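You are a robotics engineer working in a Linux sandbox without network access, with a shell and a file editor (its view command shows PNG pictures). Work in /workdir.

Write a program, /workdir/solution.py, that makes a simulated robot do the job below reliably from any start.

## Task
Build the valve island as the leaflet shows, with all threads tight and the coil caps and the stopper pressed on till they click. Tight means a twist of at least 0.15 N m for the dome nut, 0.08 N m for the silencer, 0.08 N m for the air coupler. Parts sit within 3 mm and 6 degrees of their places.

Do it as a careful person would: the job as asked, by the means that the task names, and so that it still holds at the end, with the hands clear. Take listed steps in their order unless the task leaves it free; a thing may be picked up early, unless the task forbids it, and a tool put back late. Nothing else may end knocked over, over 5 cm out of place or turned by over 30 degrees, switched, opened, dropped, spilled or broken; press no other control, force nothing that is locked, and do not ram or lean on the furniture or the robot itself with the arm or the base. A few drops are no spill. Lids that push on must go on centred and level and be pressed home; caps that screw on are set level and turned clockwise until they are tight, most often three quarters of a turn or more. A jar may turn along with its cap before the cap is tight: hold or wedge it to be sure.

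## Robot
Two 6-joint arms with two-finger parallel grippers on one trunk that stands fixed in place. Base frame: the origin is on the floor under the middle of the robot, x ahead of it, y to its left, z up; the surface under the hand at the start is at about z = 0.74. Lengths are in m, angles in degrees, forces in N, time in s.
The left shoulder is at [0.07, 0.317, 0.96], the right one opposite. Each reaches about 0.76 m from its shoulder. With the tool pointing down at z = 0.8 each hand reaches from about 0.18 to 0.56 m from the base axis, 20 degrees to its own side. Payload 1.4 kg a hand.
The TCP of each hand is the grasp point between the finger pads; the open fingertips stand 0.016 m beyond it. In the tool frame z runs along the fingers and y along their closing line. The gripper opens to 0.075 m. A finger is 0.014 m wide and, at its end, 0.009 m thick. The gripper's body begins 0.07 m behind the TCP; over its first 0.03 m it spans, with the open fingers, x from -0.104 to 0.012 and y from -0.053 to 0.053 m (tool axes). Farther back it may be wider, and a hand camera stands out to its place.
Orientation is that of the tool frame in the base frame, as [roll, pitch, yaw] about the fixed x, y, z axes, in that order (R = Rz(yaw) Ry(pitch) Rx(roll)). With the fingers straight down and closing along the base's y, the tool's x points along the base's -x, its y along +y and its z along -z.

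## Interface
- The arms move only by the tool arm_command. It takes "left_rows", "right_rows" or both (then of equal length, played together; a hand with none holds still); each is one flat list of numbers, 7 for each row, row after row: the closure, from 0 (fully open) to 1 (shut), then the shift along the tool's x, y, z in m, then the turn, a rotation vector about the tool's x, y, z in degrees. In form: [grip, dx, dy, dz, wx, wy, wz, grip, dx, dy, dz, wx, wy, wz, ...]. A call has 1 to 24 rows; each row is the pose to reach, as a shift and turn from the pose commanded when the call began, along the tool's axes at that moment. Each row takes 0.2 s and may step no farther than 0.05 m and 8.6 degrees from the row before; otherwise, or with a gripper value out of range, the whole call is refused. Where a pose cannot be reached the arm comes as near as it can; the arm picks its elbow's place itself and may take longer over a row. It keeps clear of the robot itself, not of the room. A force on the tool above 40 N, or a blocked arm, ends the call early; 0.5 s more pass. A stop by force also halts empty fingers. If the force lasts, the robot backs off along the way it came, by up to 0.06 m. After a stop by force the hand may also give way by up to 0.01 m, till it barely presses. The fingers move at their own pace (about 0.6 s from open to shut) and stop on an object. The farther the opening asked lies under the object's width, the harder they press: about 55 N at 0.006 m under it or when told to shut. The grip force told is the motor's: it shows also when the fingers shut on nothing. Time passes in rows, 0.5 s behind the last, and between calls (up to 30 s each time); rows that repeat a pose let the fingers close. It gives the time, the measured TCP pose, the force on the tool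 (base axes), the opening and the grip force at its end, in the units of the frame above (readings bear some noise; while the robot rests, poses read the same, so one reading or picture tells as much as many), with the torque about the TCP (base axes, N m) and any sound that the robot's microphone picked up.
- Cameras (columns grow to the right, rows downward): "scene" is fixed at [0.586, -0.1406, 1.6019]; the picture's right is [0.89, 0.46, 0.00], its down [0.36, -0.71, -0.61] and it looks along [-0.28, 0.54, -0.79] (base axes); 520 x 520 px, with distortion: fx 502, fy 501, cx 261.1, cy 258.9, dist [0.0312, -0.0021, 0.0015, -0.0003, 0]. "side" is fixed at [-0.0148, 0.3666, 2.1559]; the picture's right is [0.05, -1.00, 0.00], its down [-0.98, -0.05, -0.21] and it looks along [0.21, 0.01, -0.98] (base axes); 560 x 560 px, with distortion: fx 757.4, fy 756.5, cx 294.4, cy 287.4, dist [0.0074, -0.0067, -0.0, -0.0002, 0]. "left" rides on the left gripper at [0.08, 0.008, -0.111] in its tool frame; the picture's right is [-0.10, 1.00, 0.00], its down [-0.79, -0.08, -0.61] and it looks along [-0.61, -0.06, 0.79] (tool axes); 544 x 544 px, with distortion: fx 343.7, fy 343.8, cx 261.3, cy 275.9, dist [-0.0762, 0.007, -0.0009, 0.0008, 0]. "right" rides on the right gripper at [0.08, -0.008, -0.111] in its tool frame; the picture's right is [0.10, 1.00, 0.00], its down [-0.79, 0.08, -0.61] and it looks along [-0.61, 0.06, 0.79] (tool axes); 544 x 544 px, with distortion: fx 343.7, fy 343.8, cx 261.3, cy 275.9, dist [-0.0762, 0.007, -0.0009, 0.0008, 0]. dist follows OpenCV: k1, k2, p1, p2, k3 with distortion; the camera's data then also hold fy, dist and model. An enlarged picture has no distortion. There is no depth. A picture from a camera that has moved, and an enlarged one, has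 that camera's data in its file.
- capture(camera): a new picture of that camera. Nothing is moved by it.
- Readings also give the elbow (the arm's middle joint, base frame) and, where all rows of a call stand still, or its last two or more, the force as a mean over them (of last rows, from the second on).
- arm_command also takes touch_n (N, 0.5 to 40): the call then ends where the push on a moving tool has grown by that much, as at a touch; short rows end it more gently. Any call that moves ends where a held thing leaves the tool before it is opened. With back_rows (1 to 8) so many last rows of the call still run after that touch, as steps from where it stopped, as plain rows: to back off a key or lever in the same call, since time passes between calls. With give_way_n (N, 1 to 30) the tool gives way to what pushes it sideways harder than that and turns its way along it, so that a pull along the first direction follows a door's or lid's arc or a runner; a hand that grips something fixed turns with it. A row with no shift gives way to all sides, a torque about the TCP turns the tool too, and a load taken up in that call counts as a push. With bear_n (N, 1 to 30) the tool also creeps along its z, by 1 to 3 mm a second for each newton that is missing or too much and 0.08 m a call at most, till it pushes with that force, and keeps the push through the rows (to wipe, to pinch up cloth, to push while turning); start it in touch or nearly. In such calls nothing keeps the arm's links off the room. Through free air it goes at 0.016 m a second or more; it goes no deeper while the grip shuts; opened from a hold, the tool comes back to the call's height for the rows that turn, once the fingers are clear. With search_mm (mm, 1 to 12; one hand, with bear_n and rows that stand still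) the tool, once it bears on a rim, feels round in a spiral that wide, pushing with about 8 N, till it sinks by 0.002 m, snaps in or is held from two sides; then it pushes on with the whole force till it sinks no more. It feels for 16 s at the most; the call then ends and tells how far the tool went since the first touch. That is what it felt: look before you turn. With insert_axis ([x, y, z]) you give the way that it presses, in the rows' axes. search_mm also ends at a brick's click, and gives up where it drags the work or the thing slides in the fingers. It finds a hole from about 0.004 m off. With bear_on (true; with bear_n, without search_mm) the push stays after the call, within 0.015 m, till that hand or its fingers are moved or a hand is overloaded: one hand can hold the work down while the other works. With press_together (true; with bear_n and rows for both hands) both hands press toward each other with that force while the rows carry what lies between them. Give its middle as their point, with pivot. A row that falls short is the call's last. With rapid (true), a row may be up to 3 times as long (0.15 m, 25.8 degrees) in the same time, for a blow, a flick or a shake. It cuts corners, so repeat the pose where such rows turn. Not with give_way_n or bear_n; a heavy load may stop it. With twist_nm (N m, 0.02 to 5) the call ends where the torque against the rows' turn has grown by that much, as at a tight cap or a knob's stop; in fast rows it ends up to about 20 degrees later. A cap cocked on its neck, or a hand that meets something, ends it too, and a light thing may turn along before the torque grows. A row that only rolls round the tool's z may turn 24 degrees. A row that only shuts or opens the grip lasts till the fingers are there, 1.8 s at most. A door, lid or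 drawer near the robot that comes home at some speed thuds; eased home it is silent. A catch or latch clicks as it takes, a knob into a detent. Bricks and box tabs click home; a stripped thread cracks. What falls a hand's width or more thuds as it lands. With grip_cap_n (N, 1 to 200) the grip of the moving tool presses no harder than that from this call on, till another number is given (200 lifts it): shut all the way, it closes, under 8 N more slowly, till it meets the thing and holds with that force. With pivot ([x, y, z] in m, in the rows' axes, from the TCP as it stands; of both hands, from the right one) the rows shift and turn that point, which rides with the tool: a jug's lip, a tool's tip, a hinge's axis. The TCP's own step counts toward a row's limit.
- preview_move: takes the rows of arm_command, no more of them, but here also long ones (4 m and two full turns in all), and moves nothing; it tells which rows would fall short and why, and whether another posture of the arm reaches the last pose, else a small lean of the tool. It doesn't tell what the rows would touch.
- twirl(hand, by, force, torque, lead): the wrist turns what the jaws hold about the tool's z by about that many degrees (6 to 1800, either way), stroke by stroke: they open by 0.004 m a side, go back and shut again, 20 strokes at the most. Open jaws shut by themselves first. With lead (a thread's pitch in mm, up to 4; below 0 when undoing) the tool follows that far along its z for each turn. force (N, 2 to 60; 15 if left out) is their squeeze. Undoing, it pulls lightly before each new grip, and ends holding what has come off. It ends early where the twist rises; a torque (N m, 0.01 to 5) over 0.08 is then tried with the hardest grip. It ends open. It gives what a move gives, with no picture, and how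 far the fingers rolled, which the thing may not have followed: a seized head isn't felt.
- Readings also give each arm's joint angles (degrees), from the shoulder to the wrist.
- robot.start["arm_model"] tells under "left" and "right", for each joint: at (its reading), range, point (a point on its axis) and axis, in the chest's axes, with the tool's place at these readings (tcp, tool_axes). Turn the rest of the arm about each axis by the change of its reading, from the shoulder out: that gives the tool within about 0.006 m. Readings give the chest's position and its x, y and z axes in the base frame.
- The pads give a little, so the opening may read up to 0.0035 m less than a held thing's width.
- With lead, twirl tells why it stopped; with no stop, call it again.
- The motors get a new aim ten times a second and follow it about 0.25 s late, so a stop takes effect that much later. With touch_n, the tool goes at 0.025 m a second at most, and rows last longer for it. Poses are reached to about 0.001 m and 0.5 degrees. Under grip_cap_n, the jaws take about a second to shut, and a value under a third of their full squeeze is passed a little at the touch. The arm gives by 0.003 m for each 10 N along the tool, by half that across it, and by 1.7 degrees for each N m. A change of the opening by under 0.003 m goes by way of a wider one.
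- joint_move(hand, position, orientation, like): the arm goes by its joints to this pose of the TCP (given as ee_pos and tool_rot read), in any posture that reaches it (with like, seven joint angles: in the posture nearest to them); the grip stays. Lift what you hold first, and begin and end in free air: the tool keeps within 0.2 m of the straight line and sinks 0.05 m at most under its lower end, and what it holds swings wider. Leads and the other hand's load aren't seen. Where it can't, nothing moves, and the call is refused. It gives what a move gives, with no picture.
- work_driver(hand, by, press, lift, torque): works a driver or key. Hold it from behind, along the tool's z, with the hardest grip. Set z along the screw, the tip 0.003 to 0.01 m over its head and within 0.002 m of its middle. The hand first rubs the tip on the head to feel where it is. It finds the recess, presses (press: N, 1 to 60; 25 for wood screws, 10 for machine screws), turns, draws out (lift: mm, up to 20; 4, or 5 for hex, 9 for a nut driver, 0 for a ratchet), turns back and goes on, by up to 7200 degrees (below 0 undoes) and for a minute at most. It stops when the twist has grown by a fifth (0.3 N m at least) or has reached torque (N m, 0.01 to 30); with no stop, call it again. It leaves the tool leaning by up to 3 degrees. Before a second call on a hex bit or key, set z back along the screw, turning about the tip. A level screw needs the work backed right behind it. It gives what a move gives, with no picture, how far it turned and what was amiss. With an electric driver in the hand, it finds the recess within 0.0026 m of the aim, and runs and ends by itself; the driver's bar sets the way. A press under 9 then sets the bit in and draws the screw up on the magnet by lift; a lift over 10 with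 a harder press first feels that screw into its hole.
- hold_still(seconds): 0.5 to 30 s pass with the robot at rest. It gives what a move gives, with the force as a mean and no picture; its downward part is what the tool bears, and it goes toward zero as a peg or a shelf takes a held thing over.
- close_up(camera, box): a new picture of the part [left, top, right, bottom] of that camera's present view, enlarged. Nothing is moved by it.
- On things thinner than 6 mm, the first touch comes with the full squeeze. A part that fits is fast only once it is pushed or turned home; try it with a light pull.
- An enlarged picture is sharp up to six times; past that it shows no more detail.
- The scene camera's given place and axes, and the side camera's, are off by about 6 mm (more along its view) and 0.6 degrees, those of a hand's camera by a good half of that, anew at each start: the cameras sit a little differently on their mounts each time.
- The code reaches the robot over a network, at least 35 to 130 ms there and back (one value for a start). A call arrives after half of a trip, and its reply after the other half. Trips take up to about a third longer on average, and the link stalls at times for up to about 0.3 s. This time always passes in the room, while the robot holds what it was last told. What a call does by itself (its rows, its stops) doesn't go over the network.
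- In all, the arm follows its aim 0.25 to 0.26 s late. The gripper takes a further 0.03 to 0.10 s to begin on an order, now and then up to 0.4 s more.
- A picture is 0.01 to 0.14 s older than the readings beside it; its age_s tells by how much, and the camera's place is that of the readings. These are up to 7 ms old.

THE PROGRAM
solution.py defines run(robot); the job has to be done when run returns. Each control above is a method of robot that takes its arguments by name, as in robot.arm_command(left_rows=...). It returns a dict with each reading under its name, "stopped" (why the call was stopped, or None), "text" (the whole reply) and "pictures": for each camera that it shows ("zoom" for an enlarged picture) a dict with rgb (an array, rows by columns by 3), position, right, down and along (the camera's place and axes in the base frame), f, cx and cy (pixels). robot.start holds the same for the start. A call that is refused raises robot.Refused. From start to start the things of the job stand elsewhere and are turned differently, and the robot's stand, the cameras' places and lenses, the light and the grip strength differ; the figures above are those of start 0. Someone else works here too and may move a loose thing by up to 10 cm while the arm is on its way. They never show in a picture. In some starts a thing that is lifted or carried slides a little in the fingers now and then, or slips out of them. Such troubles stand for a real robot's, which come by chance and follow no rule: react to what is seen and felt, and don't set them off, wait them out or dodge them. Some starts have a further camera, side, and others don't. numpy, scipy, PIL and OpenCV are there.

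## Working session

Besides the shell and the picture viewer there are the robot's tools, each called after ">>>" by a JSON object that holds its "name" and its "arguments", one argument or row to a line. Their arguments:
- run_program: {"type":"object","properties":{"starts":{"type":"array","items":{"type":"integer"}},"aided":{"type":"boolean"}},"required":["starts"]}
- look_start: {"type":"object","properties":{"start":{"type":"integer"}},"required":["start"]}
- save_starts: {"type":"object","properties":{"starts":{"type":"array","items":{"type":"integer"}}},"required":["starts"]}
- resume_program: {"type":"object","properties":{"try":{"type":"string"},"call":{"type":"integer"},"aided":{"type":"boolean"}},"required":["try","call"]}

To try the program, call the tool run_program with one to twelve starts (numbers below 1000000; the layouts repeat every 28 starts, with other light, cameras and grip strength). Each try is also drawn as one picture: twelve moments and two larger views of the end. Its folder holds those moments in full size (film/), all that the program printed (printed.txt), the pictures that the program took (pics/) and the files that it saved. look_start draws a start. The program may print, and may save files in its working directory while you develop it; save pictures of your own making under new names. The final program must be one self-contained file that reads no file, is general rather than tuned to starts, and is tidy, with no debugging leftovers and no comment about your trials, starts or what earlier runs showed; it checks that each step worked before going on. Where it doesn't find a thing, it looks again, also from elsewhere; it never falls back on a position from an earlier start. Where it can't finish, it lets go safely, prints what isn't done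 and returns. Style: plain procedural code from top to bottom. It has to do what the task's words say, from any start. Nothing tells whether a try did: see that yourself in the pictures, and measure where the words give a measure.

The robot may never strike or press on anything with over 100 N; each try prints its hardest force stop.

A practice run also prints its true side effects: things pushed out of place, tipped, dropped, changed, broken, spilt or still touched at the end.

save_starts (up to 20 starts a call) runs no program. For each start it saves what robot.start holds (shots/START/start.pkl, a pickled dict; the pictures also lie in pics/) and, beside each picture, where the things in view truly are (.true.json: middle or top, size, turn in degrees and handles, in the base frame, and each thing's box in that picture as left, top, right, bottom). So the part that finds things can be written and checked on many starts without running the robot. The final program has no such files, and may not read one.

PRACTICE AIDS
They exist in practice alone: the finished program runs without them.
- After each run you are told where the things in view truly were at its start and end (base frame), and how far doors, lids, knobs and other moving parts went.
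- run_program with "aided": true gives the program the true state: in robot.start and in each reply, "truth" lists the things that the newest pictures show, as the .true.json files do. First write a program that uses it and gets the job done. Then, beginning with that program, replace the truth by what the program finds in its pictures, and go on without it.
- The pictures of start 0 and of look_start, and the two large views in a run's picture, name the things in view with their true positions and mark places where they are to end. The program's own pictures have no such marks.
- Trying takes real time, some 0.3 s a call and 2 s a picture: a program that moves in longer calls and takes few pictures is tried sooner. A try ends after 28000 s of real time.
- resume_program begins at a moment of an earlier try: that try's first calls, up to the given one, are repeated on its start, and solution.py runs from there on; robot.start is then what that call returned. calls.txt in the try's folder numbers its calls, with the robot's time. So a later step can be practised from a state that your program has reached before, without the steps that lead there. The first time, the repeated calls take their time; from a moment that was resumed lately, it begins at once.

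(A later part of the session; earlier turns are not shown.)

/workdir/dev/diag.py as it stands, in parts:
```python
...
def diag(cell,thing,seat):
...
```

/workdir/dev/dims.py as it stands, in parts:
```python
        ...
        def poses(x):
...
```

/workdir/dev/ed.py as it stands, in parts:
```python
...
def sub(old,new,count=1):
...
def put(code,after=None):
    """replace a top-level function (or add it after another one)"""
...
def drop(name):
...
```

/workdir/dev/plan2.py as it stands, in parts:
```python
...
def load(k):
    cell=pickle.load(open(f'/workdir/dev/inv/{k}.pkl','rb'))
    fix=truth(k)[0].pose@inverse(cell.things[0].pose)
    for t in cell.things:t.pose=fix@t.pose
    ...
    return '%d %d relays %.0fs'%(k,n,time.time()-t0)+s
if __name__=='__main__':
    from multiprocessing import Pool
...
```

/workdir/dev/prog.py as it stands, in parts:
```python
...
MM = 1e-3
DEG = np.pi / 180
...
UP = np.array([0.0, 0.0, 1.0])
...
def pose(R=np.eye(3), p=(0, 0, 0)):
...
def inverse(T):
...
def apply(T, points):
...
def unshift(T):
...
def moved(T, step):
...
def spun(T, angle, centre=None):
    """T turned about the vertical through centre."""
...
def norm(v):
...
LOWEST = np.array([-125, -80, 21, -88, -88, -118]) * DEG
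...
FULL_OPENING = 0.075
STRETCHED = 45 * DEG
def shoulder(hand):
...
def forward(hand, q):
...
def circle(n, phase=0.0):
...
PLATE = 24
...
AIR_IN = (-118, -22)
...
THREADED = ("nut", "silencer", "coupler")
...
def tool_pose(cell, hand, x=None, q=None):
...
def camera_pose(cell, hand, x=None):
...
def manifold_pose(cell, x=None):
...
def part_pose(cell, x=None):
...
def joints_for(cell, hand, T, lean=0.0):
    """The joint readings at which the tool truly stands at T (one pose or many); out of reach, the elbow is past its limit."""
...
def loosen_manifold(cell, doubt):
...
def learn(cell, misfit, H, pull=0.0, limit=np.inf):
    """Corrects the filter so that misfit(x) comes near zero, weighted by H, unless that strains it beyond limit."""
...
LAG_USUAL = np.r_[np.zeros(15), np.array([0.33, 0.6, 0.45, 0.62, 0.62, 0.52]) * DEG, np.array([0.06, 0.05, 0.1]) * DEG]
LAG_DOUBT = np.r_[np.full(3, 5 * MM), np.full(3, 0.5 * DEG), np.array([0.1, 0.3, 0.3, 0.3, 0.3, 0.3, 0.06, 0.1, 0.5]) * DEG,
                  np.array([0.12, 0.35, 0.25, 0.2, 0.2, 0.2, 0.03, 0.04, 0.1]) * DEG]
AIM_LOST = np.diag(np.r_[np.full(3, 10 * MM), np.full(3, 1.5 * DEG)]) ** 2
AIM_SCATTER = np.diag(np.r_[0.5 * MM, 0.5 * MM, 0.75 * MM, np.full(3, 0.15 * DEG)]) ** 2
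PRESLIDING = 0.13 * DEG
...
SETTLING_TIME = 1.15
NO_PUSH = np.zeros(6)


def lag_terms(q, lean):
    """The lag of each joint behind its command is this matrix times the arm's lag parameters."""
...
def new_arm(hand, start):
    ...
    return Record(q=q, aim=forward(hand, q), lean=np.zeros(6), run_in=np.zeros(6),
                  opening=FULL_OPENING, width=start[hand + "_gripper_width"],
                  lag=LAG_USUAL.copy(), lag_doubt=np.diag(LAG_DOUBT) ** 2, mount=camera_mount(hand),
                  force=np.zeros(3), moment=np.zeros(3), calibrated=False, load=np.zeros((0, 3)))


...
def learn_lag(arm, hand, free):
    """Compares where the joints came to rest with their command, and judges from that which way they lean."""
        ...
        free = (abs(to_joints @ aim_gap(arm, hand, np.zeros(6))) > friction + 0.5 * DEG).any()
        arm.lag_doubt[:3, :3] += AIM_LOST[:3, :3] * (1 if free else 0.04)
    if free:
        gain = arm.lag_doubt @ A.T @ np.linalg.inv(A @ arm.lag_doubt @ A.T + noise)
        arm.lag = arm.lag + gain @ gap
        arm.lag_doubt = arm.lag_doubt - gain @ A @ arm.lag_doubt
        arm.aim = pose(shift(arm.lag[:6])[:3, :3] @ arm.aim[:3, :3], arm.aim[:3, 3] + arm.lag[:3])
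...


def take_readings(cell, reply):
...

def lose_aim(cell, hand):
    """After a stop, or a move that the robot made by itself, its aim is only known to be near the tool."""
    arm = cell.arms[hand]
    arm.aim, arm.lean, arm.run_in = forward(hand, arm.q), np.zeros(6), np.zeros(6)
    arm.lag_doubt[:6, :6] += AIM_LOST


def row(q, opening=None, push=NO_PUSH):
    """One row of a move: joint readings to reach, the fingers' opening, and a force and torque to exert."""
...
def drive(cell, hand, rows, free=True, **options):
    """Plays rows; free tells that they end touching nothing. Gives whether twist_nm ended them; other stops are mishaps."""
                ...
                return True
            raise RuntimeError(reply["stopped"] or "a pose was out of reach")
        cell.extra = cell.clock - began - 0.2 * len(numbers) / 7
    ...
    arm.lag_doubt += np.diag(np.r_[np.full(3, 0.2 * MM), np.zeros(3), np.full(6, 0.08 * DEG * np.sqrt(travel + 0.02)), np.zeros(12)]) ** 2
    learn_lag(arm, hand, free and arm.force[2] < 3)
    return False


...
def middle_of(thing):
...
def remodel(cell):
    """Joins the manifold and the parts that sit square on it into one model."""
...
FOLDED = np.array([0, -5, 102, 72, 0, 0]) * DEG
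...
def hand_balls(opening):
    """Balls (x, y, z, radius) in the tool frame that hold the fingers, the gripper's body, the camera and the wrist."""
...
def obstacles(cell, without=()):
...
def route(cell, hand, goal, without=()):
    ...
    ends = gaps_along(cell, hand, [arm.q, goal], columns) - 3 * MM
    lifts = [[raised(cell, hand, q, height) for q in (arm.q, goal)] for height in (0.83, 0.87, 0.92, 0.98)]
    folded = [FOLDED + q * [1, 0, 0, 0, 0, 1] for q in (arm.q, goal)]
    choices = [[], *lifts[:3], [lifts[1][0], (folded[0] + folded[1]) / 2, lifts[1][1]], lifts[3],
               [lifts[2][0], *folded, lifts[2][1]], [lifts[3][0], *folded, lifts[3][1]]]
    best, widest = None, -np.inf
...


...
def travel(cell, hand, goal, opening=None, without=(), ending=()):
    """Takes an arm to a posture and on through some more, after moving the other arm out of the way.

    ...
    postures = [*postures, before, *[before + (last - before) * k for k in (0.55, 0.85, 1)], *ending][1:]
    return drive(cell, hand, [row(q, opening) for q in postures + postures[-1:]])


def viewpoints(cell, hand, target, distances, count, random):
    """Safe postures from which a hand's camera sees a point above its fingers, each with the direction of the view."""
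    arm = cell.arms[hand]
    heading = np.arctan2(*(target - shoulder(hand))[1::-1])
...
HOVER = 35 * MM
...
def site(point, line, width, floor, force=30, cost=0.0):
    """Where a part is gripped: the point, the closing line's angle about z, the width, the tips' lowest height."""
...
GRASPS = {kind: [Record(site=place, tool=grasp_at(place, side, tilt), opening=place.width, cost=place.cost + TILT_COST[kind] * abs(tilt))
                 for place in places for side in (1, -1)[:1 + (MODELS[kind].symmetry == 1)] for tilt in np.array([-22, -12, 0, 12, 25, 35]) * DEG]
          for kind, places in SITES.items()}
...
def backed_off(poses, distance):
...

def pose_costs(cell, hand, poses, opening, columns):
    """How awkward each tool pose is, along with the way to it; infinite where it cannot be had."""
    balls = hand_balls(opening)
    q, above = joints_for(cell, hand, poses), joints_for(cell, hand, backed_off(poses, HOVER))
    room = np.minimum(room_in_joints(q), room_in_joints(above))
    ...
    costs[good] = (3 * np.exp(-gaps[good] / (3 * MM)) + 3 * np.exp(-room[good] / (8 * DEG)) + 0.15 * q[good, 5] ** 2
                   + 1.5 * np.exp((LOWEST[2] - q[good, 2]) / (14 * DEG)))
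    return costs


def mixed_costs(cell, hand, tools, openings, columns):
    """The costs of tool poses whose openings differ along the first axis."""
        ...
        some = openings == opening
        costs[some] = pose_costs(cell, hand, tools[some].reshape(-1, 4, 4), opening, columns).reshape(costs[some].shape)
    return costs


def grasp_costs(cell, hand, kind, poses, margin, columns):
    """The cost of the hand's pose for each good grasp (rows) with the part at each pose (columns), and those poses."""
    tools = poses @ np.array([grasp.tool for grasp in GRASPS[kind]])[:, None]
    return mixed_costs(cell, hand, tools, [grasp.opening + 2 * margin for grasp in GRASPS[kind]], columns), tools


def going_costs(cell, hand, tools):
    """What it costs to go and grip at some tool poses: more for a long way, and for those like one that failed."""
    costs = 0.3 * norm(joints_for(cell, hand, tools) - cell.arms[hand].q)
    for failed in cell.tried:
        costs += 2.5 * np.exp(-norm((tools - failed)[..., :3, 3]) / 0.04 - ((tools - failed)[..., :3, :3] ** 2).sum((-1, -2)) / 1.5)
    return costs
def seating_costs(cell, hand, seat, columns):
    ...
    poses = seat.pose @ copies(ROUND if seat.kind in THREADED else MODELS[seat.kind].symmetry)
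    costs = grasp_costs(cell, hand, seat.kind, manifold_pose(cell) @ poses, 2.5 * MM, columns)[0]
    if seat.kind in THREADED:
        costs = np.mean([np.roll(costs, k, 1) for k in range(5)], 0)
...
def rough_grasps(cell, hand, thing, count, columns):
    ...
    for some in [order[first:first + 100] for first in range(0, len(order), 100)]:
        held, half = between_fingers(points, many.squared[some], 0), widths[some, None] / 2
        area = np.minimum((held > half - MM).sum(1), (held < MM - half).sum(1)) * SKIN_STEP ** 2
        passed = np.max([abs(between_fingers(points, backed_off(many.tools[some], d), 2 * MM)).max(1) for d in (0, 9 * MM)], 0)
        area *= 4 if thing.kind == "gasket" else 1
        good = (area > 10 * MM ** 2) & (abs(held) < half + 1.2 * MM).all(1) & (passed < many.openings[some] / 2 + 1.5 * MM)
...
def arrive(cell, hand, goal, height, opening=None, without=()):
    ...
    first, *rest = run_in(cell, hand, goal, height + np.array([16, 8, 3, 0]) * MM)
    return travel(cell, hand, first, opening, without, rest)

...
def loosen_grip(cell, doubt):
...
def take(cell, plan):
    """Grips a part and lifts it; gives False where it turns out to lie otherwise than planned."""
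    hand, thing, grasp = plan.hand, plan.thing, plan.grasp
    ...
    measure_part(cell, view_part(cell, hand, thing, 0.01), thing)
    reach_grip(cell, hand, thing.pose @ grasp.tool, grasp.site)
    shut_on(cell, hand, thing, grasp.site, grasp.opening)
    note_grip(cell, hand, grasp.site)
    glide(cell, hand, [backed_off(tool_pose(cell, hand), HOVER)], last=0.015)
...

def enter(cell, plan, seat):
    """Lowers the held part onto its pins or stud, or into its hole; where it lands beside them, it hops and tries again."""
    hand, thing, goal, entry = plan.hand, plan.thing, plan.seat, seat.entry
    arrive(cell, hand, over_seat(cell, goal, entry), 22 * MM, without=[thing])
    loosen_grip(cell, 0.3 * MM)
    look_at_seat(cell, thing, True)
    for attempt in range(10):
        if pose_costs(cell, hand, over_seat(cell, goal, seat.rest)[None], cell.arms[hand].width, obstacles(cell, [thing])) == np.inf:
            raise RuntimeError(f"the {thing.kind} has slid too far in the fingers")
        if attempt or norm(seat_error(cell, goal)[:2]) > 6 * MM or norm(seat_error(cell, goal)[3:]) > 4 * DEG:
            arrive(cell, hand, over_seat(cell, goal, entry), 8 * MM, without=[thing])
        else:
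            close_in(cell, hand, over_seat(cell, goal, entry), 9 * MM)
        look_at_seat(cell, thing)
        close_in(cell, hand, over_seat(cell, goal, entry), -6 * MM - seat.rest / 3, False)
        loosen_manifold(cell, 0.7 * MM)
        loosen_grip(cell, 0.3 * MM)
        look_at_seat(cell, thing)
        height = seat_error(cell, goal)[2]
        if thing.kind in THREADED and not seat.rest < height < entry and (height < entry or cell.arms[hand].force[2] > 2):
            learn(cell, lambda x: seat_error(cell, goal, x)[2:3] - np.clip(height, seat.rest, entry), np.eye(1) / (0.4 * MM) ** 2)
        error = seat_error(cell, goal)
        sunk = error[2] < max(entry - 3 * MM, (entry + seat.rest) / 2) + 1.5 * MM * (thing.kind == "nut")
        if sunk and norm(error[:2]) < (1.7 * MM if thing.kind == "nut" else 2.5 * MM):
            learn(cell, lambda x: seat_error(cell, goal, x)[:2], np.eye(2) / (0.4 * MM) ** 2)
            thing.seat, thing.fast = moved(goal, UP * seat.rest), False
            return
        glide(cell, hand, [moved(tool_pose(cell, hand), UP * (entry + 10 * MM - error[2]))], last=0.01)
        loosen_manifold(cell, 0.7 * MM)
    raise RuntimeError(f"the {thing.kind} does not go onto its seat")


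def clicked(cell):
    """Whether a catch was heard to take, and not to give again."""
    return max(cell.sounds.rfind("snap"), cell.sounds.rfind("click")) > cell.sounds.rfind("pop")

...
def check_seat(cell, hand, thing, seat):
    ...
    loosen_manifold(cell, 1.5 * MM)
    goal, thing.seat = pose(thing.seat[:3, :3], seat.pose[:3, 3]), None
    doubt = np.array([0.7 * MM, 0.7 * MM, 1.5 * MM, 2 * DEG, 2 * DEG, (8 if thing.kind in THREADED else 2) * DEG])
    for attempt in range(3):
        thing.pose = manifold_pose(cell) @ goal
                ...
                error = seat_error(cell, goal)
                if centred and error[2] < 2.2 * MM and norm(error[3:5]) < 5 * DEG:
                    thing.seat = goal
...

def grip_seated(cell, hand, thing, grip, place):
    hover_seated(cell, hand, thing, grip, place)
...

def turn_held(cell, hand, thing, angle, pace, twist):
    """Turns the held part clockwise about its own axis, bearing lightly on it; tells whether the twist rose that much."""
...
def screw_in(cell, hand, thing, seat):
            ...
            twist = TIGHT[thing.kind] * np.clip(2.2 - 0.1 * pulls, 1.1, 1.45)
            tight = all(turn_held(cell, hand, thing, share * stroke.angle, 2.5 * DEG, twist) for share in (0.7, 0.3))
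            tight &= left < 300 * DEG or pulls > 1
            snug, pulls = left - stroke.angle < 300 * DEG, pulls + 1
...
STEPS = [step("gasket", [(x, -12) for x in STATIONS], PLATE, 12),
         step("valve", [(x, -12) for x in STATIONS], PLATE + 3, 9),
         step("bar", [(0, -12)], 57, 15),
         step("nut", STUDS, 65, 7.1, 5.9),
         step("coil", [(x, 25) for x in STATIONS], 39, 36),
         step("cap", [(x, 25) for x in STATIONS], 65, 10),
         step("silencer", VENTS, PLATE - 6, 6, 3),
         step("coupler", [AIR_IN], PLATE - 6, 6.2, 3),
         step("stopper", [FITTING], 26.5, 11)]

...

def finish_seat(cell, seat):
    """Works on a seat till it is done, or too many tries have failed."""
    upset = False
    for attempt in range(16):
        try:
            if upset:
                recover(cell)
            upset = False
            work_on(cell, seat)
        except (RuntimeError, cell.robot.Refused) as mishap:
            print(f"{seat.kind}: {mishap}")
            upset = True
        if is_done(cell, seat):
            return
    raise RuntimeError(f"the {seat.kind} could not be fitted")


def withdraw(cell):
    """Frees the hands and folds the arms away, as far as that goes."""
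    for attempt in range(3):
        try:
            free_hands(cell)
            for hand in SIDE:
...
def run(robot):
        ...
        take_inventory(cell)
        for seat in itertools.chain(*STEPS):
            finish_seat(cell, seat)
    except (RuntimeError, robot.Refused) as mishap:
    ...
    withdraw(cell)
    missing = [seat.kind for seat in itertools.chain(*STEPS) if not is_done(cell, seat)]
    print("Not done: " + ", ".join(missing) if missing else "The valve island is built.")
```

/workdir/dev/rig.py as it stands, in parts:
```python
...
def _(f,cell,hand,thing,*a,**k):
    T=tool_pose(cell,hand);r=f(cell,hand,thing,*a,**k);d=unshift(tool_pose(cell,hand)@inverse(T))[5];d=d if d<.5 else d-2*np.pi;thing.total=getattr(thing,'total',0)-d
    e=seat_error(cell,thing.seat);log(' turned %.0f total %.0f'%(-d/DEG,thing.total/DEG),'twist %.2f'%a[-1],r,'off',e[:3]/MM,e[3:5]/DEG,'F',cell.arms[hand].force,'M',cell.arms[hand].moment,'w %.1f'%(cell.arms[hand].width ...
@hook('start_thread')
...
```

```bash
cd /workdir/dev; cat > e.py <<'E'
from ed import *
# --- motion
sub('''NO_PUSH = np.zeros(6)
''','''NO_PUSH = np.zeros(6)
FREE_AIR_FORCE = 11
''')
sub('''opening=FULL_OPENING, width=start[hand + "_gripper_width"],
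''','''opening=FULL_OPENING, width=start[hand + "_gripper_width"], easy_elbow=40 * DEG,
''')
sub('''        arm.lag_doubt[:3, :3] += AIM_LOST[:3, :3] * (1 if free else 0.04)
''','''        arm.lag_doubt[:3, :3] += AIM_LOST[:3, :3] * (1 if free else 0.04)
        arm.lag_doubt[:6, :6] += np.diag(gap ** 2) * free
''')
sub('''        arm.lag = arm.lag + gain @ gap
''','''        arm.lag = np.clip(arm.lag + gain @ gap, LAG_USUAL - LAG_LIMIT, LAG_USUAL + LAG_LIMIT)
''')
sub('''AIM_LOST = ''','''LAG_LIMIT = np.r_[np.full(6, np.inf), np.full(6, 1.3 * DEG), 2.5 * LAG_DOUBT[12:]]
AIM_LOST = ''')
put('''
def lose_aim(cell, hand):
    """After a stop, or a move that the robot made by itself, its aim is only known to be near the tool."""
    arm = cell.arms[hand]
    arm.lean, arm.run_in = np.zeros(6), np.zeros(6)
    arm.aim = forward(hand, arm.q - lag_terms(arm.q, arm.lean) @ arm.lag)
    arm.lag_doubt[:6, :6] += AIM_LOST
''')
put('''
def trouble(arm, text):
    """The mishap for a move that went wrong; an arm that was stretched out at the time will shun that more."""
    if arm.q[2] < STRETCHED:
        arm.easy_elbow = min(arm.easy_elbow + 5 * DEG, 55 * DEG)
    return RuntimeError(text)
''','lose_aim')
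sub('''raise RuntimeError(reply["stopped"] or "a pose was out of reach")''','''raise trouble(arm, reply["stopped"] or "a pose was out of reach")''')
sub('''learn_lag(arm, hand, free and arm.force[2] < 3)''','''learn_lag(arm, hand, free and arm.force[2] < 3 and norm(arm.force) < FREE_AIR_FORCE)''')
sub('''    return drive(cell, hand, [row(q, opening) for q in postures + postures[-1:]])


def viewpoints''','''    drive(cell, hand, [row(q, opening) for q in postures + postures[-1:]])
    if norm(cell.arms[hand].force) > FREE_AIR_FORCE:
        raise trouble(cell.arms[hand], f"the {hand} hand does not come to rest in free air")


def viewpoints''')
sub('''    return travel(cell, hand, first, opening, without, rest)''','''    travel(cell, hand, first, opening, without, rest)''')
sub('''for height in (0.83, 0.87, 0.92, 0.98)]
    folded = [FOLDED + q * [1, 0, 0, 0, 0, 1] for q in (arm.q, goal)]
    choices = [[], *lifts[:3], [lifts[1][0], (folded[0] + folded[1]) / 2, lifts[1][1]], lifts[3],
               [lifts[2][0], *folded, lifts[2][1]], [lifts[3][0], *folded, lifts[3][1]]]''','''for height in (0.83, 0.87, 0.92, 0.98)]
    folded = [FOLDED + q * [1, 0, 0, 0, 0, 1] for q in (arm.q, goal)]
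    choices = [[], *lifts[:3], [lifts[1][0], (folded[0] + folded[1]) / 2, lifts[1][1]], lifts[3],
               [lifts[2][0], *folded, lifts[2][1]], [lifts[3][0], *folded, lifts[3][1]]]''')
# --- costs
sub('''def pose_costs(cell, hand, poses, opening, columns):
    """How awkward each tool pose is, along with the way to it; infinite where it cannot be had."""
    balls = hand_balls(opening)
    q, above = joints_for(cell, hand, poses), joints_for(cell, hand, backed_off(poses, HOVER))''','''def pose_costs(cell, hand, poses, opening, columns, lift=HOVER):
    """How awkward each tool pose is, along with the way to it; infinite where it cannot be had."""
    balls = hand_balls(opening)
    q, above = joints_for(cell, hand, poses), joints_for(cell, hand, backed_off(poses, lift))''')
sub('''                   + 1.5 * np.exp((LOWEST[2] - q[good, 2]) / (14 * DEG)))''','''                   + 1.2 * np.exp((cell.arms[hand].easy_elbow - np.minimum(q, above)[good, 2]) / (12 * DEG)))''')
sub('''def mixed_costs(cell, hand, tools, openings, columns):''','''def mixed_costs(cell, hand, tools, openings, columns, lift=HOVER):''')
sub('''tools[some].reshape(-1, 4, 4), opening, columns)''','''tools[some].reshape(-1, 4, 4), opening, columns, lift)''')
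sub('''def grasp_costs(cell, hand, kind, poses, margin, columns):''','''def grasp_costs(cell, hand, kind, poses, margin, columns, lift=HOVER):''')
sub('''for grasp in GRASPS[kind]], columns), tools''','''for grasp in GRASPS[kind]], columns, lift), tools''')
put('''
def going_costs(cell, hand, tools):
    """What it costs to go and grip at some tool poses."""
    return 0.3 * norm(joints_for(cell, hand, tools) - cell.arms[hand].q) + repeat_costs(cell, tools)
''')
put('''
def repeat_costs(cell, tools):
    """A charge on tool poses like those at which something has failed."""
    return sum(2.5 * np.exp(-norm((tools - failed)[..., :3, 3]) / 0.04 - ((tools - failed)[..., :3, :3] ** 2).sum((-1, -2)) / 1.5)
               for failed in cell.tried)
''','grasp_costs')
sub('''    costs = grasp_costs(cell, hand, seat.kind, manifold_pose(cell) @ poses, 2.5 * MM, columns)[0]
''','''    costs, tools = grasp_costs(cell, hand, seat.kind, manifold_pose(cell) @ poses, 2.5 * MM, columns, seat.entry + 30 * MM)
    costs += repeat_costs(cell, tools)
''')
# --- gripping
put('''
def reach_grip(cell, hand, goal, place, slack=3.5 * MM):
    """Lowers the open fingers round a part and corrects where they end; for a flat part they come down on its support."""
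    beyond = 0 if place.floor else -3 * MM
    close_in(cell, hand, goal, beyond, bool(place.floor))
    for attempt in range(5):
        miss = (tool_pose(cell, hand) - goal)[:3, 3]
        if norm(miss @ goal[:3, :3] * [1, 0.7, 1]) < (2.5 + 0.3 * attempt) * MM or not place.floor:
            break
        if attempt < 4 and cell.arms[hand].force[2] < 4:
            glide(cell, hand, [goal], last=2 * MM)
    if miss[2] > slack:
        raise RuntimeError("the fingers are held up on their way down")
''')
sub('''    reach_grip(cell, hand, thing.pose @ grasp.tool, grasp.site)
    shut_on(cell, hand, thing, grasp.site, grasp.opening)
''','''    reach_grip(cell, hand, thing.pose @ grasp.tool, grasp.site, 9 * MM)
    opening = cell.arms[hand].opening
    shut_on(cell, hand, thing, grasp.site, grasp.opening)
    if thing.kind == "nut" and cell.arms[hand].width > grasp.site.width + 1.3 * MM and thing.pose[2, 2] > 0.9:
        higher = moved(tool_pose(cell, hand), 2.5 * MM * UP)
        work_fingers(cell, hand, opening)
        glide(cell, hand, [higher], last=2 * MM)
        shut_on(cell, hand, thing, grasp.site, grasp.opening)
''')
sub('''    """Grips a part and lifts it; gives False where it turns out to lie otherwise than planned."""''','''    """Grips a part, a nut above its flange, and lifts it; gives False where it turns out to lie otherwise than planned."""''')
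# --- entering
put('''
def enter(cell, plan, seat):
    """Lowers the held part onto its pins or stud, or into its hole; where it lands beside them, it hops and tries again."""
    hand, thing, entry, dip = plan.hand, plan.thing, seat.entry, max(6 * MM + seat.rest / 3, 0.28 * seat.entry)
    cell.tried.append(over_seat(cell, plan.seat, 0))
    arrive(cell, hand, over_seat(cell, plan.seat, entry), 22 * MM, without=[thing])
    loosen_grip(cell, 0.3 * MM)
    look_at_seat(cell, thing, True)
    sight = (inverse(manifold_pose(cell)) @ (part_pose(cell) - camera_pose(cell, hand)))[:3, 3] * [1, 1, 0]
    goal = moved(plan.seat, seat.lead * sight / norm(sight))
    for attempt in range(10):
        if pose_costs(cell, hand, over_seat(cell, goal, seat.rest + 2 * MM)[None], cell.arms[hand].width, obstacles(cell, [thing])) == np.inf:
            raise RuntimeError(f"the {thing.kind} has slid too far in the fingers")
        if attempt or norm(seat_error(cell, goal)[:2]) > 6 * MM or norm(seat_error(cell, goal)[3:]) > 4 * DEG:
            arrive(cell, hand, over_seat(cell, goal, entry), 8 * MM, without=[thing])
        else:
            close_in(cell, hand, over_seat(cell, goal, entry), 9 * MM)
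        look_at_seat(cell, thing)
        close_in(cell, hand, over_seat(cell, goal, entry), -dip, False)
        loosen_manifold(cell, 0.7 * MM)
        loosen_grip(cell, 0.3 * MM)
        look_at_seat(cell, thing)
        height = seat_error(cell, goal)[2]
        if thing.kind in THREADED and not seat.rest < height < entry and (height < entry or cell.arms[hand].force[2] > 2):
            learn(cell, lambda x: seat_error(cell, goal, x)[2:3] - np.clip(height, seat.rest, entry), np.eye(1) / (0.4 * MM) ** 2)
        error = seat_error(cell, goal)
        sunk = error[2] < max(entry - dip / 2, (entry + seat.rest) / 2) + 1.5 * MM * (thing.kind == "nut")
        if sunk and norm(error[:2]) < (1.7 * MM if thing.kind == "nut" else 2.5 * MM):
            learn(cell, lambda x: seat_error(cell, plan.seat, x)[:2], np.eye(2) / (0.4 * MM) ** 2)
            thing.seat, thing.fast = moved(plan.seat, UP * seat.rest), False
            return
        glide(cell, hand, [moved(tool_pose(cell, hand), UP * (entry + 10 * MM - error[2]))], last=0.01)
        loosen_manifold(cell, 0.7 * MM)
    raise RuntimeError(f"the {thing.kind} does not go onto its seat")
''')
put('''
def step(kind, places, height, entry, rest=0, lead=0.0):
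    """Parts of one kind: their poses on the manifold, and how far above them they meet their pins or holes, and their threads.

    Half hidden by the fingers, a part looks farther from the camera than it is, by lead.
    """
    return [Record(kind=kind, pose=pose(p=np.array([x, y, height]) * MM), entry=entry * MM, rest=rest * MM, lead=lead * MM) for x, y in places]
''')
sub('''STATIONS], PLATE + 3, 9),''','''STATIONS], PLATE + 3, 9.5, lead=0.4),''')
sub('''STUDS, 65, 7.1, 5.9),''','''STUDS, 65, 7.1, 5.9, lead=0.4),''')
sub('''39, 36),''','''39, 35, lead=1.7),''')
sub('''65, 10),''','''65, 10, lead=1.1),''')
sub('''VENTS, PLATE - 6, 6, 3),''','''VENTS, PLATE - 6, 7, 3, lead=1.0),''')
sub('''[AIR_IN], PLATE - 6, 6.2, 3),''','''[AIR_IN], PLATE - 6, 7.6, 3, lead=0.5),''')
sub('''26.5, 11)]''','''26.5, 13, lead=1.3)]''')
# --- screwing
put('''
def twist_on(cell, hand, angle, twist):
    """Turns the held part further from where the robot's aim stands, which shifts nothing sideways; tells whether the twist rose that much."""
    tool, part = tool_pose(cell, hand), part_pose(cell)
    n = int(angle / (2.5 * DEG)) + 1
    steps = [unshift(inverse(tool) @ spun(tool, -angle * min(k + 1, n) / n, part[:3, 3])) for k in range(n + 1)]
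    reply = cell.robot.arm_command(**{hand + "_rows": [float(x) for step in steps for x in (1, *step[:3], *step[3:] / DEG)]}, twist_nm=float(twist))
    take_readings(cell, reply)
    lose_aim(cell, hand)
    return bool(reply["stopped"])
''','turn_held')
sub('''            tight = all(turn_held(cell, hand, thing, share * stroke.angle, 2.5 * DEG, twist) for share in (0.7, 0.3))
''','''            tight = turn_held(cell, hand, thing, 0.7 * stroke.angle, 2.5 * DEG, twist) and twist_on(cell, hand, 0.3 * stroke.angle, twist)
''')
E
python e.py; python lint.py; cd ..; grep -n "STOP" runs/029_start35/log.txt | sed -n 1,12p | cut -c1-220; grep -n "turned" runs/029_start35/log.txt | awk '/True/' | cut -c1-200 | head -24
```

```text
unused ['run'] 2821 lines
447:[380 709/1478/51]   STOP arm_command stopped in row 5 (left hand): the torque grew by the amount asked; the commanded pose is now the measured one
457:[387 724/1511/53]   STOP arm_command stopped in row 13 (left hand): the torque grew by the amount asked; the commanded pose is now the measured one
482:[405 754/1537/55]   STOP arm_command stopped in row 2 (left hand): the force on the tool passed its limit at 40 N (the readings are from after the stop); the commanded pose is now the measured one
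635:[545 1084/2154/82]   STOP arm_command stopped in row 16 (left hand): the torque grew by the amount asked; the commanded pose is now the measured one
655:[560 1121/2228/85]   STOP arm_command stopped in row 11 (left hand): the torque grew by the amount asked; the commanded pose is now the measured one
678:[580 1154/2286/91]   STOP arm_command stopped in row 3 (left hand): the torque grew by the amount asked; the commanded pose is now the measured one
697:[594 1188/2339/95]   STOP arm_command stopped in row 3 (left hand): the torque grew by the amount asked; the commanded pose is now the measured one
716:[608 1223/2418/99]   STOP arm_command stopped in row 3 (left hand): the torque grew by the amount asked; the commanded pose is now the measured one
736:[623 1257/2465/104]   STOP arm_command stopped in row 3 (left hand): the torque grew by the amount asked; the commanded pose is now the measured one
755:[637 1295/2521/108]   STOP arm_command stopped in row 3 (left hand): the torque grew by the amount asked; the commanded pose is now the measured one
765:[644 1311/2542/111]   STOP arm_command stopped in row 3 (left hand): the torque grew by the amount asked; the commanded pose is now the measured one
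1082:[877 1728/3133/141]   STOP arm_command stopped in row 18 (left hand): the torque grew by the amount asked; the commanded pose is now the measured one
449:[380 709/1478/51]  turned 19 total 2287 twist 0.07 True off [-0.47 -0.22  0.1 ] [ 0.18 -0.05] F [-0.4  1.   0.1] M [-0.02  0.07 -0.1 ] w 8.8
459:[387 724/1511/53]  turned 26 total 2313 twist 0.22 True off [-0.66  0.18 -0.02] [0.05 0.08] F [-0.1  1.7  3.1] M [-0.07  0.04 -0.07] w 9.1
637:[545 1084/2154/82]  turned 94 total 1842 twist 0.07 True off [-4.13  1.27 -0.59] [0.38 0.93] F [1.6 1.9 3.7] M [-0.23  0.09 -0.07] w 8.9
657:[560 1121/2228/85]  turned 62 total 1943 twist 0.07 True off [-0.67 -0.44 -0.33] [ 0.23 -0.18] F [-1.1  1.3  0.4] M [-0.09 -0.11 -0.07] w 8.9
680:[580 1154/2286/91]  turned 7 total 1950 twist 0.07 True off [-0.35  0.88  0.31] [ 0.07 -0.13] F [0.8 1.2 0.6] M [-0.09 -0.11 -0.07] w 9.1
699:[594 1188/2339/95]  turned 4 total 1993 twist 0.07 True off [ 0.33  0.13 -0.19] [-0.03 -0.13] F [-0.1  1.9  2.6] M [-0.02 -0.11 -0.07] w 8.8
718:[608 1223/2418/99]  turned 3 total 2036 twist 0.07 True off [-0.91  0.32  0.09] [ 0.35 -0.17] F [-0.2  1.3 -0.3] M [-0.09 -0.09 -0.1 ] w 8.8
738:[623 1257/2465/104]  turned 4 total 2079 twist 0.07 True off [-0.17  0.6   0.05] [0.08 0.04] F [-0.1  2.6  3.4] M [-0.05 -0.06 -0.19] w 8.9
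757:[637 1295/2521/108]  turned 3 total 2120 twist 0.07 True off [-0.68  1.28  0.25] [-0.24 -0.16] F [1.1 0.2 1.6] M [ 0.02  0.02 -0.2 ] w 8.7
767:[644 1311/2542/111]  turned 3 total 2124 twist 0.17 True off [-0.12  0.4   0.02] [ 0.26 -0.11] F [0.8 0.7 1.5] M [ 0.09  0.07 -0.06] w 8.7
1084:[877 1728/3133/141]  turned 108 total 1068 twist 0.07 True off [-0.65  2.09 -0.1 ] [0.72 0.26] F [ 0.9 -0.6 -0.7] M [ 0.12  0.18 -0.16] w 13.4
1094:[884 1742/3157/142]  turned 4 total 1072 twist 0.12 True off [-0.39  0.96  0.23] [ 0.25 -0.15] F [0.4 0.2 0.5] M [-0.09 -0.09 -0.11] w 15.5
1185:[961 1922/3450/151]  turned 137 total 1067 twist 0.07 True off [-1.35  0.08 -0.6 ] [-0.23  0.13] F [-0.1  0.2  1.3] M [-0.05  0.03 -0.11] w 13.1
1195:[968 1936/3468/152]  turned 8 total 1075 twist 0.12 True off [0.25 0.28 0.32] [ 0.13 -0.07] F [0.7 0.3 0.2] M [-0.02 -0.01 -0.01] w 15.3
1293:[1054 2122/3812/161]  turned 76 total 1065 twist 0.07 True off [-1.24  0.19  0.34] [0.39 0.12] F [0.9 0.3 0.4] M [-0.1   0.02 -0.1 ] w 20.1
1302:[1061 2135/3829/161]  turned 8 total 1072 twist 0.12 True off [ 0.78 -0.01 -0.72] [0.04 0.03] F [0.4 1.  0.4] M [-0.03  0.05 -0.06] w 20.7
```

```bash
cd /workdir/dev; cat > e.py <<'E'
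from ed import *
drop('twist_on')
put('''
def twist_on(cell, hand, angle, twist):
    """Turns the held part on from where the robot's aim stands, so that nothing shifts sideways; tells whether the twist rose that much."""
    tool, axis, n = tool_pose(cell, hand), part_pose(cell)[:3, 3], int(angle / (2.5 * DEG)) + 1
    steps = [unshift(inverse(tool) @ spun(tool, -angle * min(k + 1, n) / n, axis)) for k in range(n + 1)]
    rows = [float(x) for step in steps for x in (1, *step[:3], *step[3:] / DEG)]
    reply = cell.robot.arm_command(**{hand + "_rows": rows}, twist_nm=float(twist))
    take_readings(cell, reply)
    lose_aim(cell, hand)
    return "torque" in (reply["stopped"] or "")
''','grip_seated')
put('''
def turn_held(cell, hand, thing, angle, pace, twist, again=0.0):
    """Turns the held part clockwise about its own axis, bearing lightly on it; tells whether the twist rose that much.

    With again, the twist has to rise a second time within that further angle.
    """
    n, start = int(angle / pace) + 1, tool_pose(cell, hand)
    poses = np.array([spun(start, -angle * k / n, part_pose(cell)[:3, 3]) for k in range(n + 1)])
    lean = np.clip(np.diff(joints_for(cell, hand, poses), axis=0) / PRESLIDING, -1, 1)
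    postures = list(joints_for(cell, hand, poses[1:], lean))
    risen = drive(cell, hand, [row(q, push=np.r_[-2 * UP, 0, 0, 0]) for q in postures + postures[-1:]], False, twist_nm=float(twist))
    if risen and again:
        risen = twist_on(cell, hand, again, twist)
    turned = (0.5 - unshift(tool_pose(cell, hand) @ inverse(start))[5]) % (2 * np.pi) - 0.5
    thing.seat = moved(spun(thing.seat, seat_error(cell, thing.seat)[5]), -UP * PITCH * turned / (2 * np.pi))
    return risen
''')
sub('''turn_held(cell, hand, thing, 0.7 * stroke.angle, 2.5 * DEG, twist) and twist_on(cell, hand, 0.3 * stroke.angle, twist)''','''turn_held(cell, hand, thing, 0.7 * stroke.angle, 2.5 * DEG, twist, 0.3 * stroke.angle)''')
sub('''    goal, thing.seat = pose(thing.seat[:3, :3], seat.pose[:3, 3]), None
''','''    goal, thing.seat = pose(thing.seat[:3, :3], seat.pose[:3, 3]), None
    remodel(cell)
''')
sub('''if centred and error[2] < 2.2 * MM and norm(error[3:5]) < 5 * DEG:''','''if centred and error[2] < (1.5 if thing.kind == "gasket" else 2.2) * MM and norm(error[3:5]) < 5 * DEG:''')
sub('''26.5, 13, lead=1.3)]
''','''26.5, 13, lead=1.3)]
SEATS = list(itertools.chain(*STEPS))
''')
put('''
def recheck(cell):
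    """Looks again at the gaskets and coils that nothing holds down yet, for a mishap may have pulled one off."""
    for seat in SEATS:
        stack = [t for t in cell.things if t.seat is not None and norm((t.seat - seat.pose)[:2, 3]) < MM]
        if seat.kind in ("gasket", "coil") and is_done(cell, seat) and len(stack) == 1:
            check_seat(cell, None, stack[0], seat)
''','recover')
put('''
def finish_seat(cell, seat):
    """Works on a seat, and on any earlier one that has come undone, till it is done or too many tries have failed."""
    upset, mishaps, began = False, 0, cell.clock
    cell.tried = []
    for attempt in range(24):
        try:
            if upset:
                recover(cell)
                if mishaps % 4 == 2:
                    recheck(cell)
            upset = False
            work_on(cell, next(seat for seat in SEATS if not is_done(cell, seat)))
        except (RuntimeError, cell.robot.Refused) as mishap:
            print(f"{seat.kind}: {mishap}")
            upset, mishaps = True, mishaps + 1
        if is_done(cell, seat):
            return
        if mishaps > 12 or cell.clock - began > PATIENCE:
            break
    raise RuntimeError(f"the {seat.kind} could not be fitted")
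''')
sub('''SEATS = list(itertools.chain(*STEPS))
''','''SEATS = list(itertools.chain(*STEPS))
PATIENCE = 800
''')
sub('''for seat in itertools.chain(*STEPS):
            finish''','''for seat in SEATS:
            finish''')
sub('''for seat in itertools.chain(*STEPS) if not''','''for seat in SEATS if not''')
E
python e.py; python lint.py; sed -i "s/'twist %.2f'%a\[-1\]/'twist %.2f'%a[2]/" rig.py
sed -i "s/    fix=truth(k)\[0\].pose@inverse/    for a in cell.arms.values():a.easy_elbow=40*DEG\n    fix=truth(k)[0].pose@inverse/" plan2.py
cd ..; time OMP_NUM_THREADS=1 python dev/plan2.py
```

```text
unused ['run'] 2842 lines
0 3 relays 10s nut--(0.16,0.33)
1 9 relays 15s coupler>L36(t33 a0)L
2 5 relays 22s gasket--(0.16,0.34)
3 7 relays 14s gasketL10 bar>R17(t22 a22)
4 10 relays 21s
5 7 relays 16s
6 7 relays 18s stopper>L48(t58 a26)L
7 5 relays 9s
8 5 relays 11s
9 8 relays 9s
10 6 relays 14s bar>R17(t45 a25) cap>R18(t47 a27)
11 5 relays 11s
12 5 relays 9s
13 9 relays 15s
14 2 relays 3s nut--(0.73,-0.00)
15 3 relays 3s
16 4 relays 7s gasketL9
17 5 relays 10s gasketL12
18 7 relays 22s silencer>L35(t12 a0)L
19 3 relays 5s bar>R20(t51 a22)
20 2 relays 4s
21 5 relays 15s gasketR11
22 4 relays 8s gasketL9
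23 5 relays 9s
24 3 relays 4s
25 4 relays 5s gasketL10
26 6 relays 24s gasketL10 stopper--(0.73,0.00)
27 6 relays 11s
real	2m49.543s
user	5m23.607s
sys	0m0.818s
```

```bash
cd /workdir; cat > dev/top.py <<'E'
from plan2 import *
COL=dict(manifold=(170,170,170),gasket=(0,160,0),valve=(255,120,0),bar=(0,0,0),nut=(0,160,200),coil=(90,0,90),cap=(0,120,255),silencer=(60,90,160),coupler=(120,120,0),stopper=(0,0,255),driver=(80,200,120),holder=(130,110,100),leaflet=(235,235,235))
S=430
def px(p):p=np.atleast_2d(p);return np.c_[(0.7-p[:,1])*S,(0.86-p[:,0])*S]
def outline(im,pts,col,th=-1):
    h=cv2.convexHull((px(pts)*16).astype(np.int32))
    cv2.fillConvexPoly(im,h,col,cv2.LINE_AA,4) if th<0 else cv2.polylines(im,[h],True,col,th,cv2.LINE_AA,4)
def top(cell,title=''):
    im=np.full((int(.8*S),int(1.3*S),3),255,np.uint8)
    outline(im,np.array([[x,y] for x in(0,.168) for y in(-.434,.434)]),(225,225,255))
    for h in SIDE:
        for r in(.55,.68):cv2.circle(im,tuple(px(shoulder(h))[0].astype(int)),int(r*S),(210,230,210),1,cv2.LINE_AA)
    for t in sorted(cell.things,key=lambda t:t.kind in WANTED):
        for s in MODELS[t.kind].solids:outline(im,apply(t.pose,s.corners),COL.get(t.kind,(150,200,230)))
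    cv2.putText(im,title,(4,18),0,.6,(0,0,0),2);return im
def tile(ims,n,name):
    ims=ims+[ims[0]*0]*(-len(ims)%n);cv2.imwrite(name,np.vstack([np.hstack([np.pad(i,((1,1),(1,1),(0,0))) for i in ims[k:k+n]]) for k in range(0,len(ims),n)]))
if __name__=='__main__':tile([top(load(int(k)),k) for k in sys.argv[1:]],3,'/workdir/dev/top.png')
E
OMP_NUM_THREADS=1 python dev/top.py 0 2 14 26 6 1 18 3 10 19 13 11
```

```text
(no output)
```

View /workdir/dev/top.png

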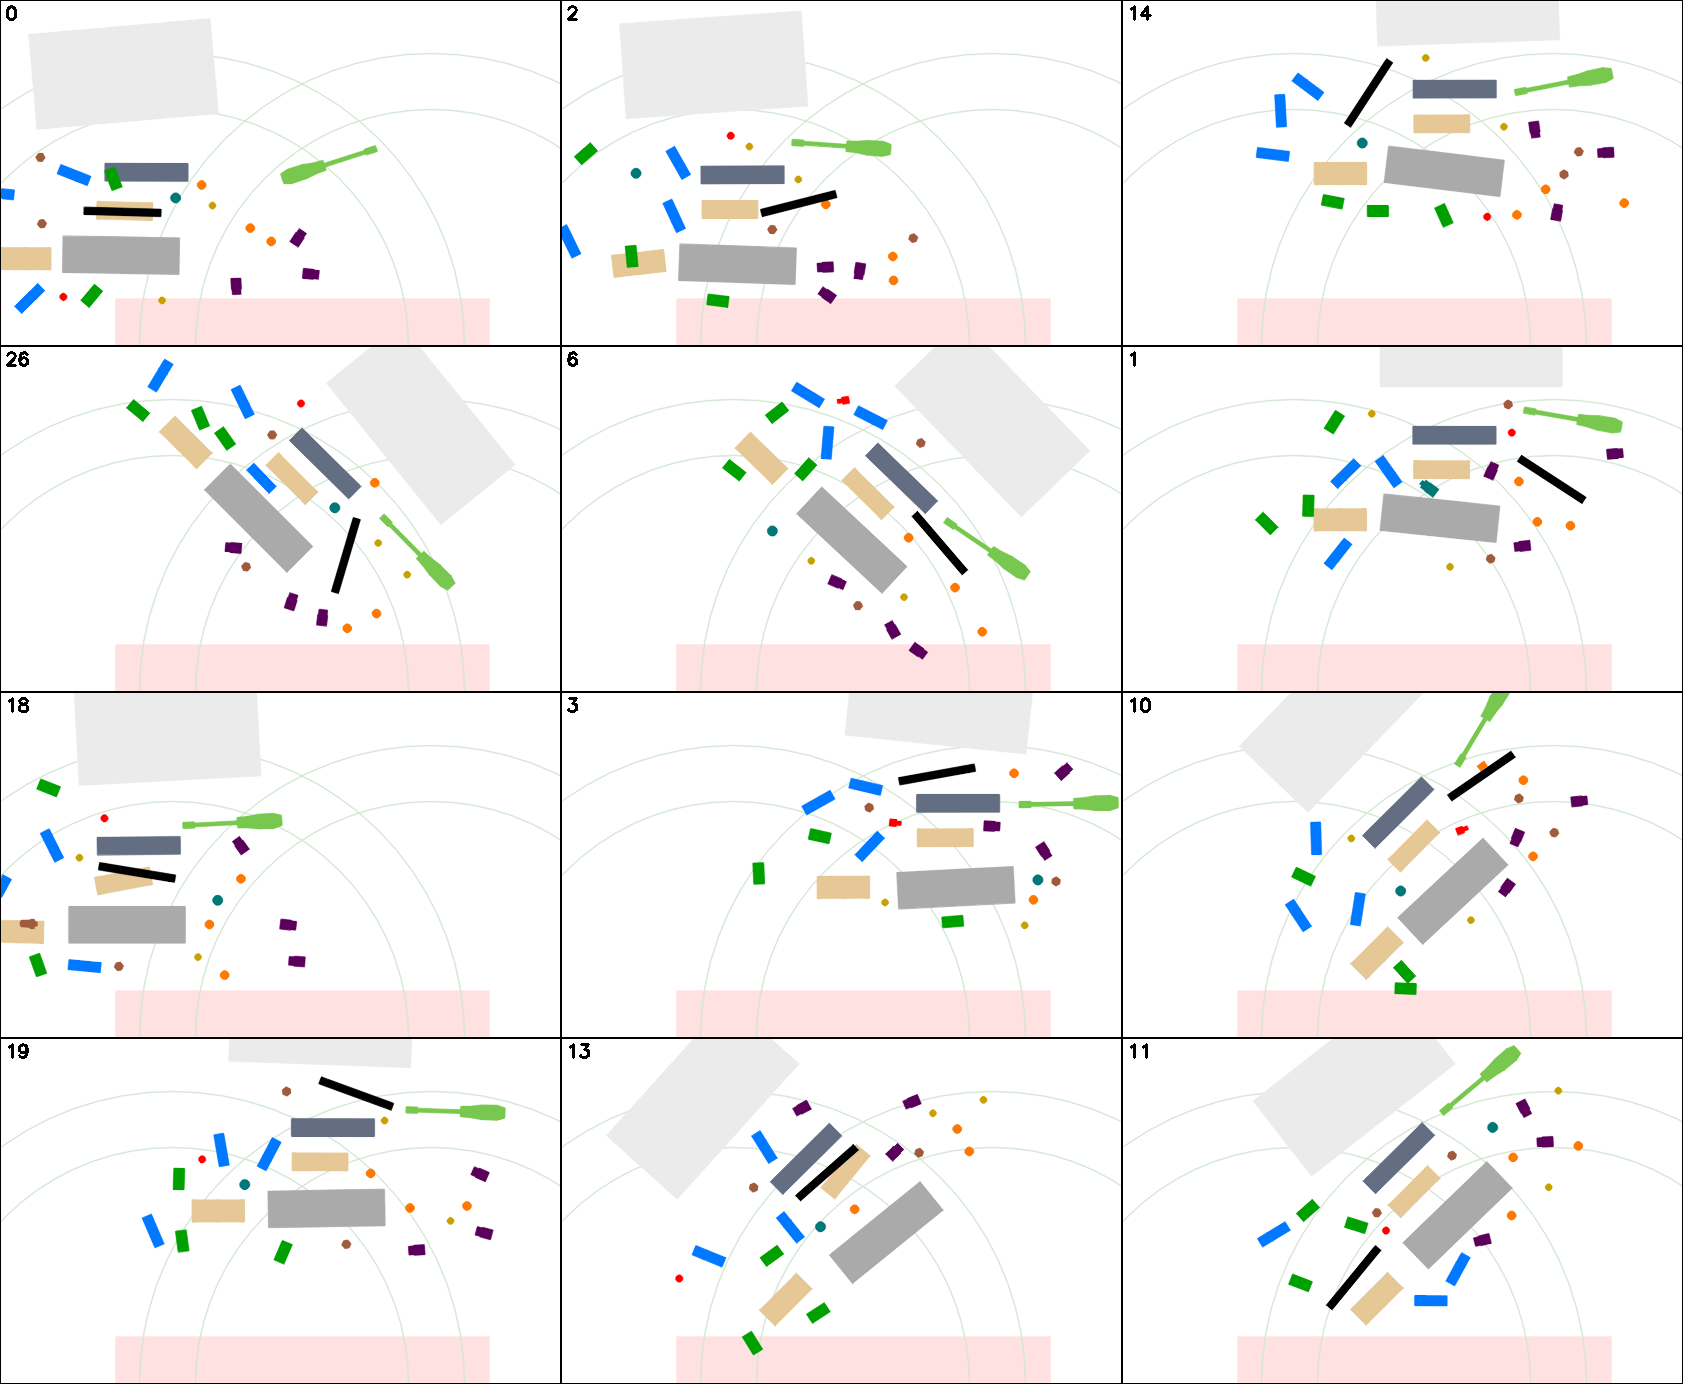

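```bash
cd /workdir/dev; cat > e.py <<'E'
from ed import *
sub('''        held, half = between_fingers(points, many.squared[some], 0), widths[some, None] / 2
        area = np.minimum((held > half - MM).sum(1), (held < MM - half).sum(1)) * SKIN_STEP ** 2
''','''        held, half = between_fingers(points, many.squared[some], 0), widths[some, None] / 2
        met = held * (between_fingers(points, backed_off(many.tools[some], 1.5 * MM * (thing.kind != "gasket")), 0) != 0)
        area = np.minimum((met > half - MM).sum(1), (met < MM - half).sum(1)) * SKIN_STEP ** 2
''')
E
python e.py; cd ..; cat > dev/t.py <<'E'
from plan2 import *
def job(k):
    cell=load(k);s=''
    for t in cell.things:
        if t.kind not in WANTED:continue
        p=middle_of(t);r=min(norm((p-shoulder(h))[:2]) for h in SIDE)
        if r<.6 and p[0]>.22 and t.pose[2,2]>.9:continue
        cols=obstacles(cell,[u for u in cell.things if u.kind in WANTED])
        for n in (2000,12000,60000):
            G=[(g.cost,g,h) for h in SIDE for g in rough_grasps(cell,h,t,n,cols)]
            if G and min(x[0] for x in G)<7:break
        if not G:s+=' %s[r%.0f x%.0f y%.0f]--'%(t.kind,r*1e3,p[0]*1e3,p[1]*1e3);continue
        c,g,h=min(G,key=lambda x:x[0]);T=t.pose@g.tool
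        if c>6.5:s+=' %s%s[r%.0f x%.0f y%.0f]%.0f(t%.0f a%.0f roll%.0f el%.0f)'%(t.kind,'' if t.pose[2,2]>.9 else '_',r*1e3,p[0]*1e3,p[1]*1e3,c,np.arccos(-T[2,2])/DEG,norm(unshift(inverse(g.tool)@g.squared)[3:])/DEG,abs(np.arcsin(T[2,1]))/DEG,joints_for(cell,h,T)[2]/DEG)
    return '%d'%k+s
from multiprocessing import Pool
for r in Pool(2).imap(job,range(28)):print(r,flush=True)
E
time OMP_NUM_THREADS=1 python dev/t.py
```

```text
0 nut[r108 x165 y327]--
1
2 gasket[r111 x164 y339]--
3 bar[r625 x672 y-171]18(t48 a24 roll11 el38)
4
5
6 valve[r710 x750 y129]7(t57 a0 roll0 el46) stopper[r722 x736 y47]-- coil[r196 x154 y-128]12(t31 a29 roll3 el129)
7
8
9 nut[r709 x738 y-92]10(t55 a0 roll0 el30)
10 bar[r631 x668 y-132]10(t48 a9 roll3 el45)
11
12
13
14 nut[r732 x729 y-3]--
15
16
17
18 gasket[r649 x640 y590]7(t52 a0 roll0 el50)
19 silencer[r728 x739 y37]7(t62 a0 roll0 el35) bar[r697 x734 y-125]15(t54 a25 roll9 el41)
20 gasket[r173 x218 y370]8(t4 a8 roll2 el147)
21 valve[r672 x708 y-120]7(t47 a0 roll0 el46)
22 stopper[r722 x726 y19]8(t58 a0 roll0 el31)
23
24
25
26 valve[r692 x733 y139]7(t54 a12 roll6 el49) valve[r735 x795 y330]10(t58 a20 roll17 el45) gasket[r659 x713 y382]9(t49 a0 roll0 el33) stopper[r732 x730 y3]--
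27
real	0m21.073s
user	0m37.617s
sys	0m0.408s
```

```bash
cd /workdir; cat > dev/t.py <<'E'
from plan2 import *
rng=np.random.default_rng(0)
def best(cell,h,p,opening,cols,n=6000):
    R=Rotation.from_euler("ZYX",rng.uniform([-180,-68,-55],[180,55,55],(n,3)),degrees=True).as_matrix()@FINGERS_DOWN
    T=np.tile(np.eye(4),(n,1,1));T[:,:3,:3]=R;T[:,:3,3]=np.r_[p,TABLE+3*MM]-R[:,:,2]*TIP
    c=pose_costs(cell,h,T,opening,cols);k=c.argmin();return c[k],np.arccos(-T[k,2,2])/DEG,joints_for(cell,h,T[k])/DEG
for k,pts in((2,[(x,y) for y in(.29,.31,.34,.37,.39) for x in(.15,.165,.18,.195)]),(14,[(.729,.003),(.735,-.012),(.735,.012),(.72,0)])):
    cell=load(k);cols=obstacles(cell,[t for t in cell.things if t.kind in WANTED])
    for p in pts:
        print(k,p,' '.join('%s %.1f t%.0f %s'%(h[0],c,t,np.round(q).astype(int)) for h in SIDE for c,t,q in[best(cell,h,p,0.002,cols)] if c<99))
E
time OMP_NUM_THREADS=1 python dev/t.py
```

```text
2 (0.15, 0.29) 
2 (0.165, 0.29) 
2 (0.18, 0.29) 
2 (0.195, 0.29) 
2 (0.15, 0.31) 
2 (0.165, 0.31) 
2 (0.18, 0.31) 
2 (0.195, 0.31) 
2 (0.15, 0.34) 
2 (0.165, 0.34) 
2 (0.18, 0.34) 
2 (0.195, 0.34) 
2 (0.15, 0.37) 
2 (0.165, 0.37) 
2 (0.18, 0.37) 
2 (0.195, 0.37) 
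2 (0.15, 0.39) 
2 (0.165, 0.39) 
2 (0.18, 0.39) l 5.1 t35 [ 38  40 124  50  10  54]
2 (0.195, 0.39) 
14 (0.729, 0.003) l 8.3 t50 [-21  89  29  12   0 104]
14 (0.735, -0.012) 
14 (0.735, 0.012) l 6.4 t55 [-19  91  27   8  -2  78]
14 (0.72, 0) l 5.4 t47 [-22  86  33  14   5 106]
real	0m4.894s
user	0m4.831s
sys	0m0.056s
```

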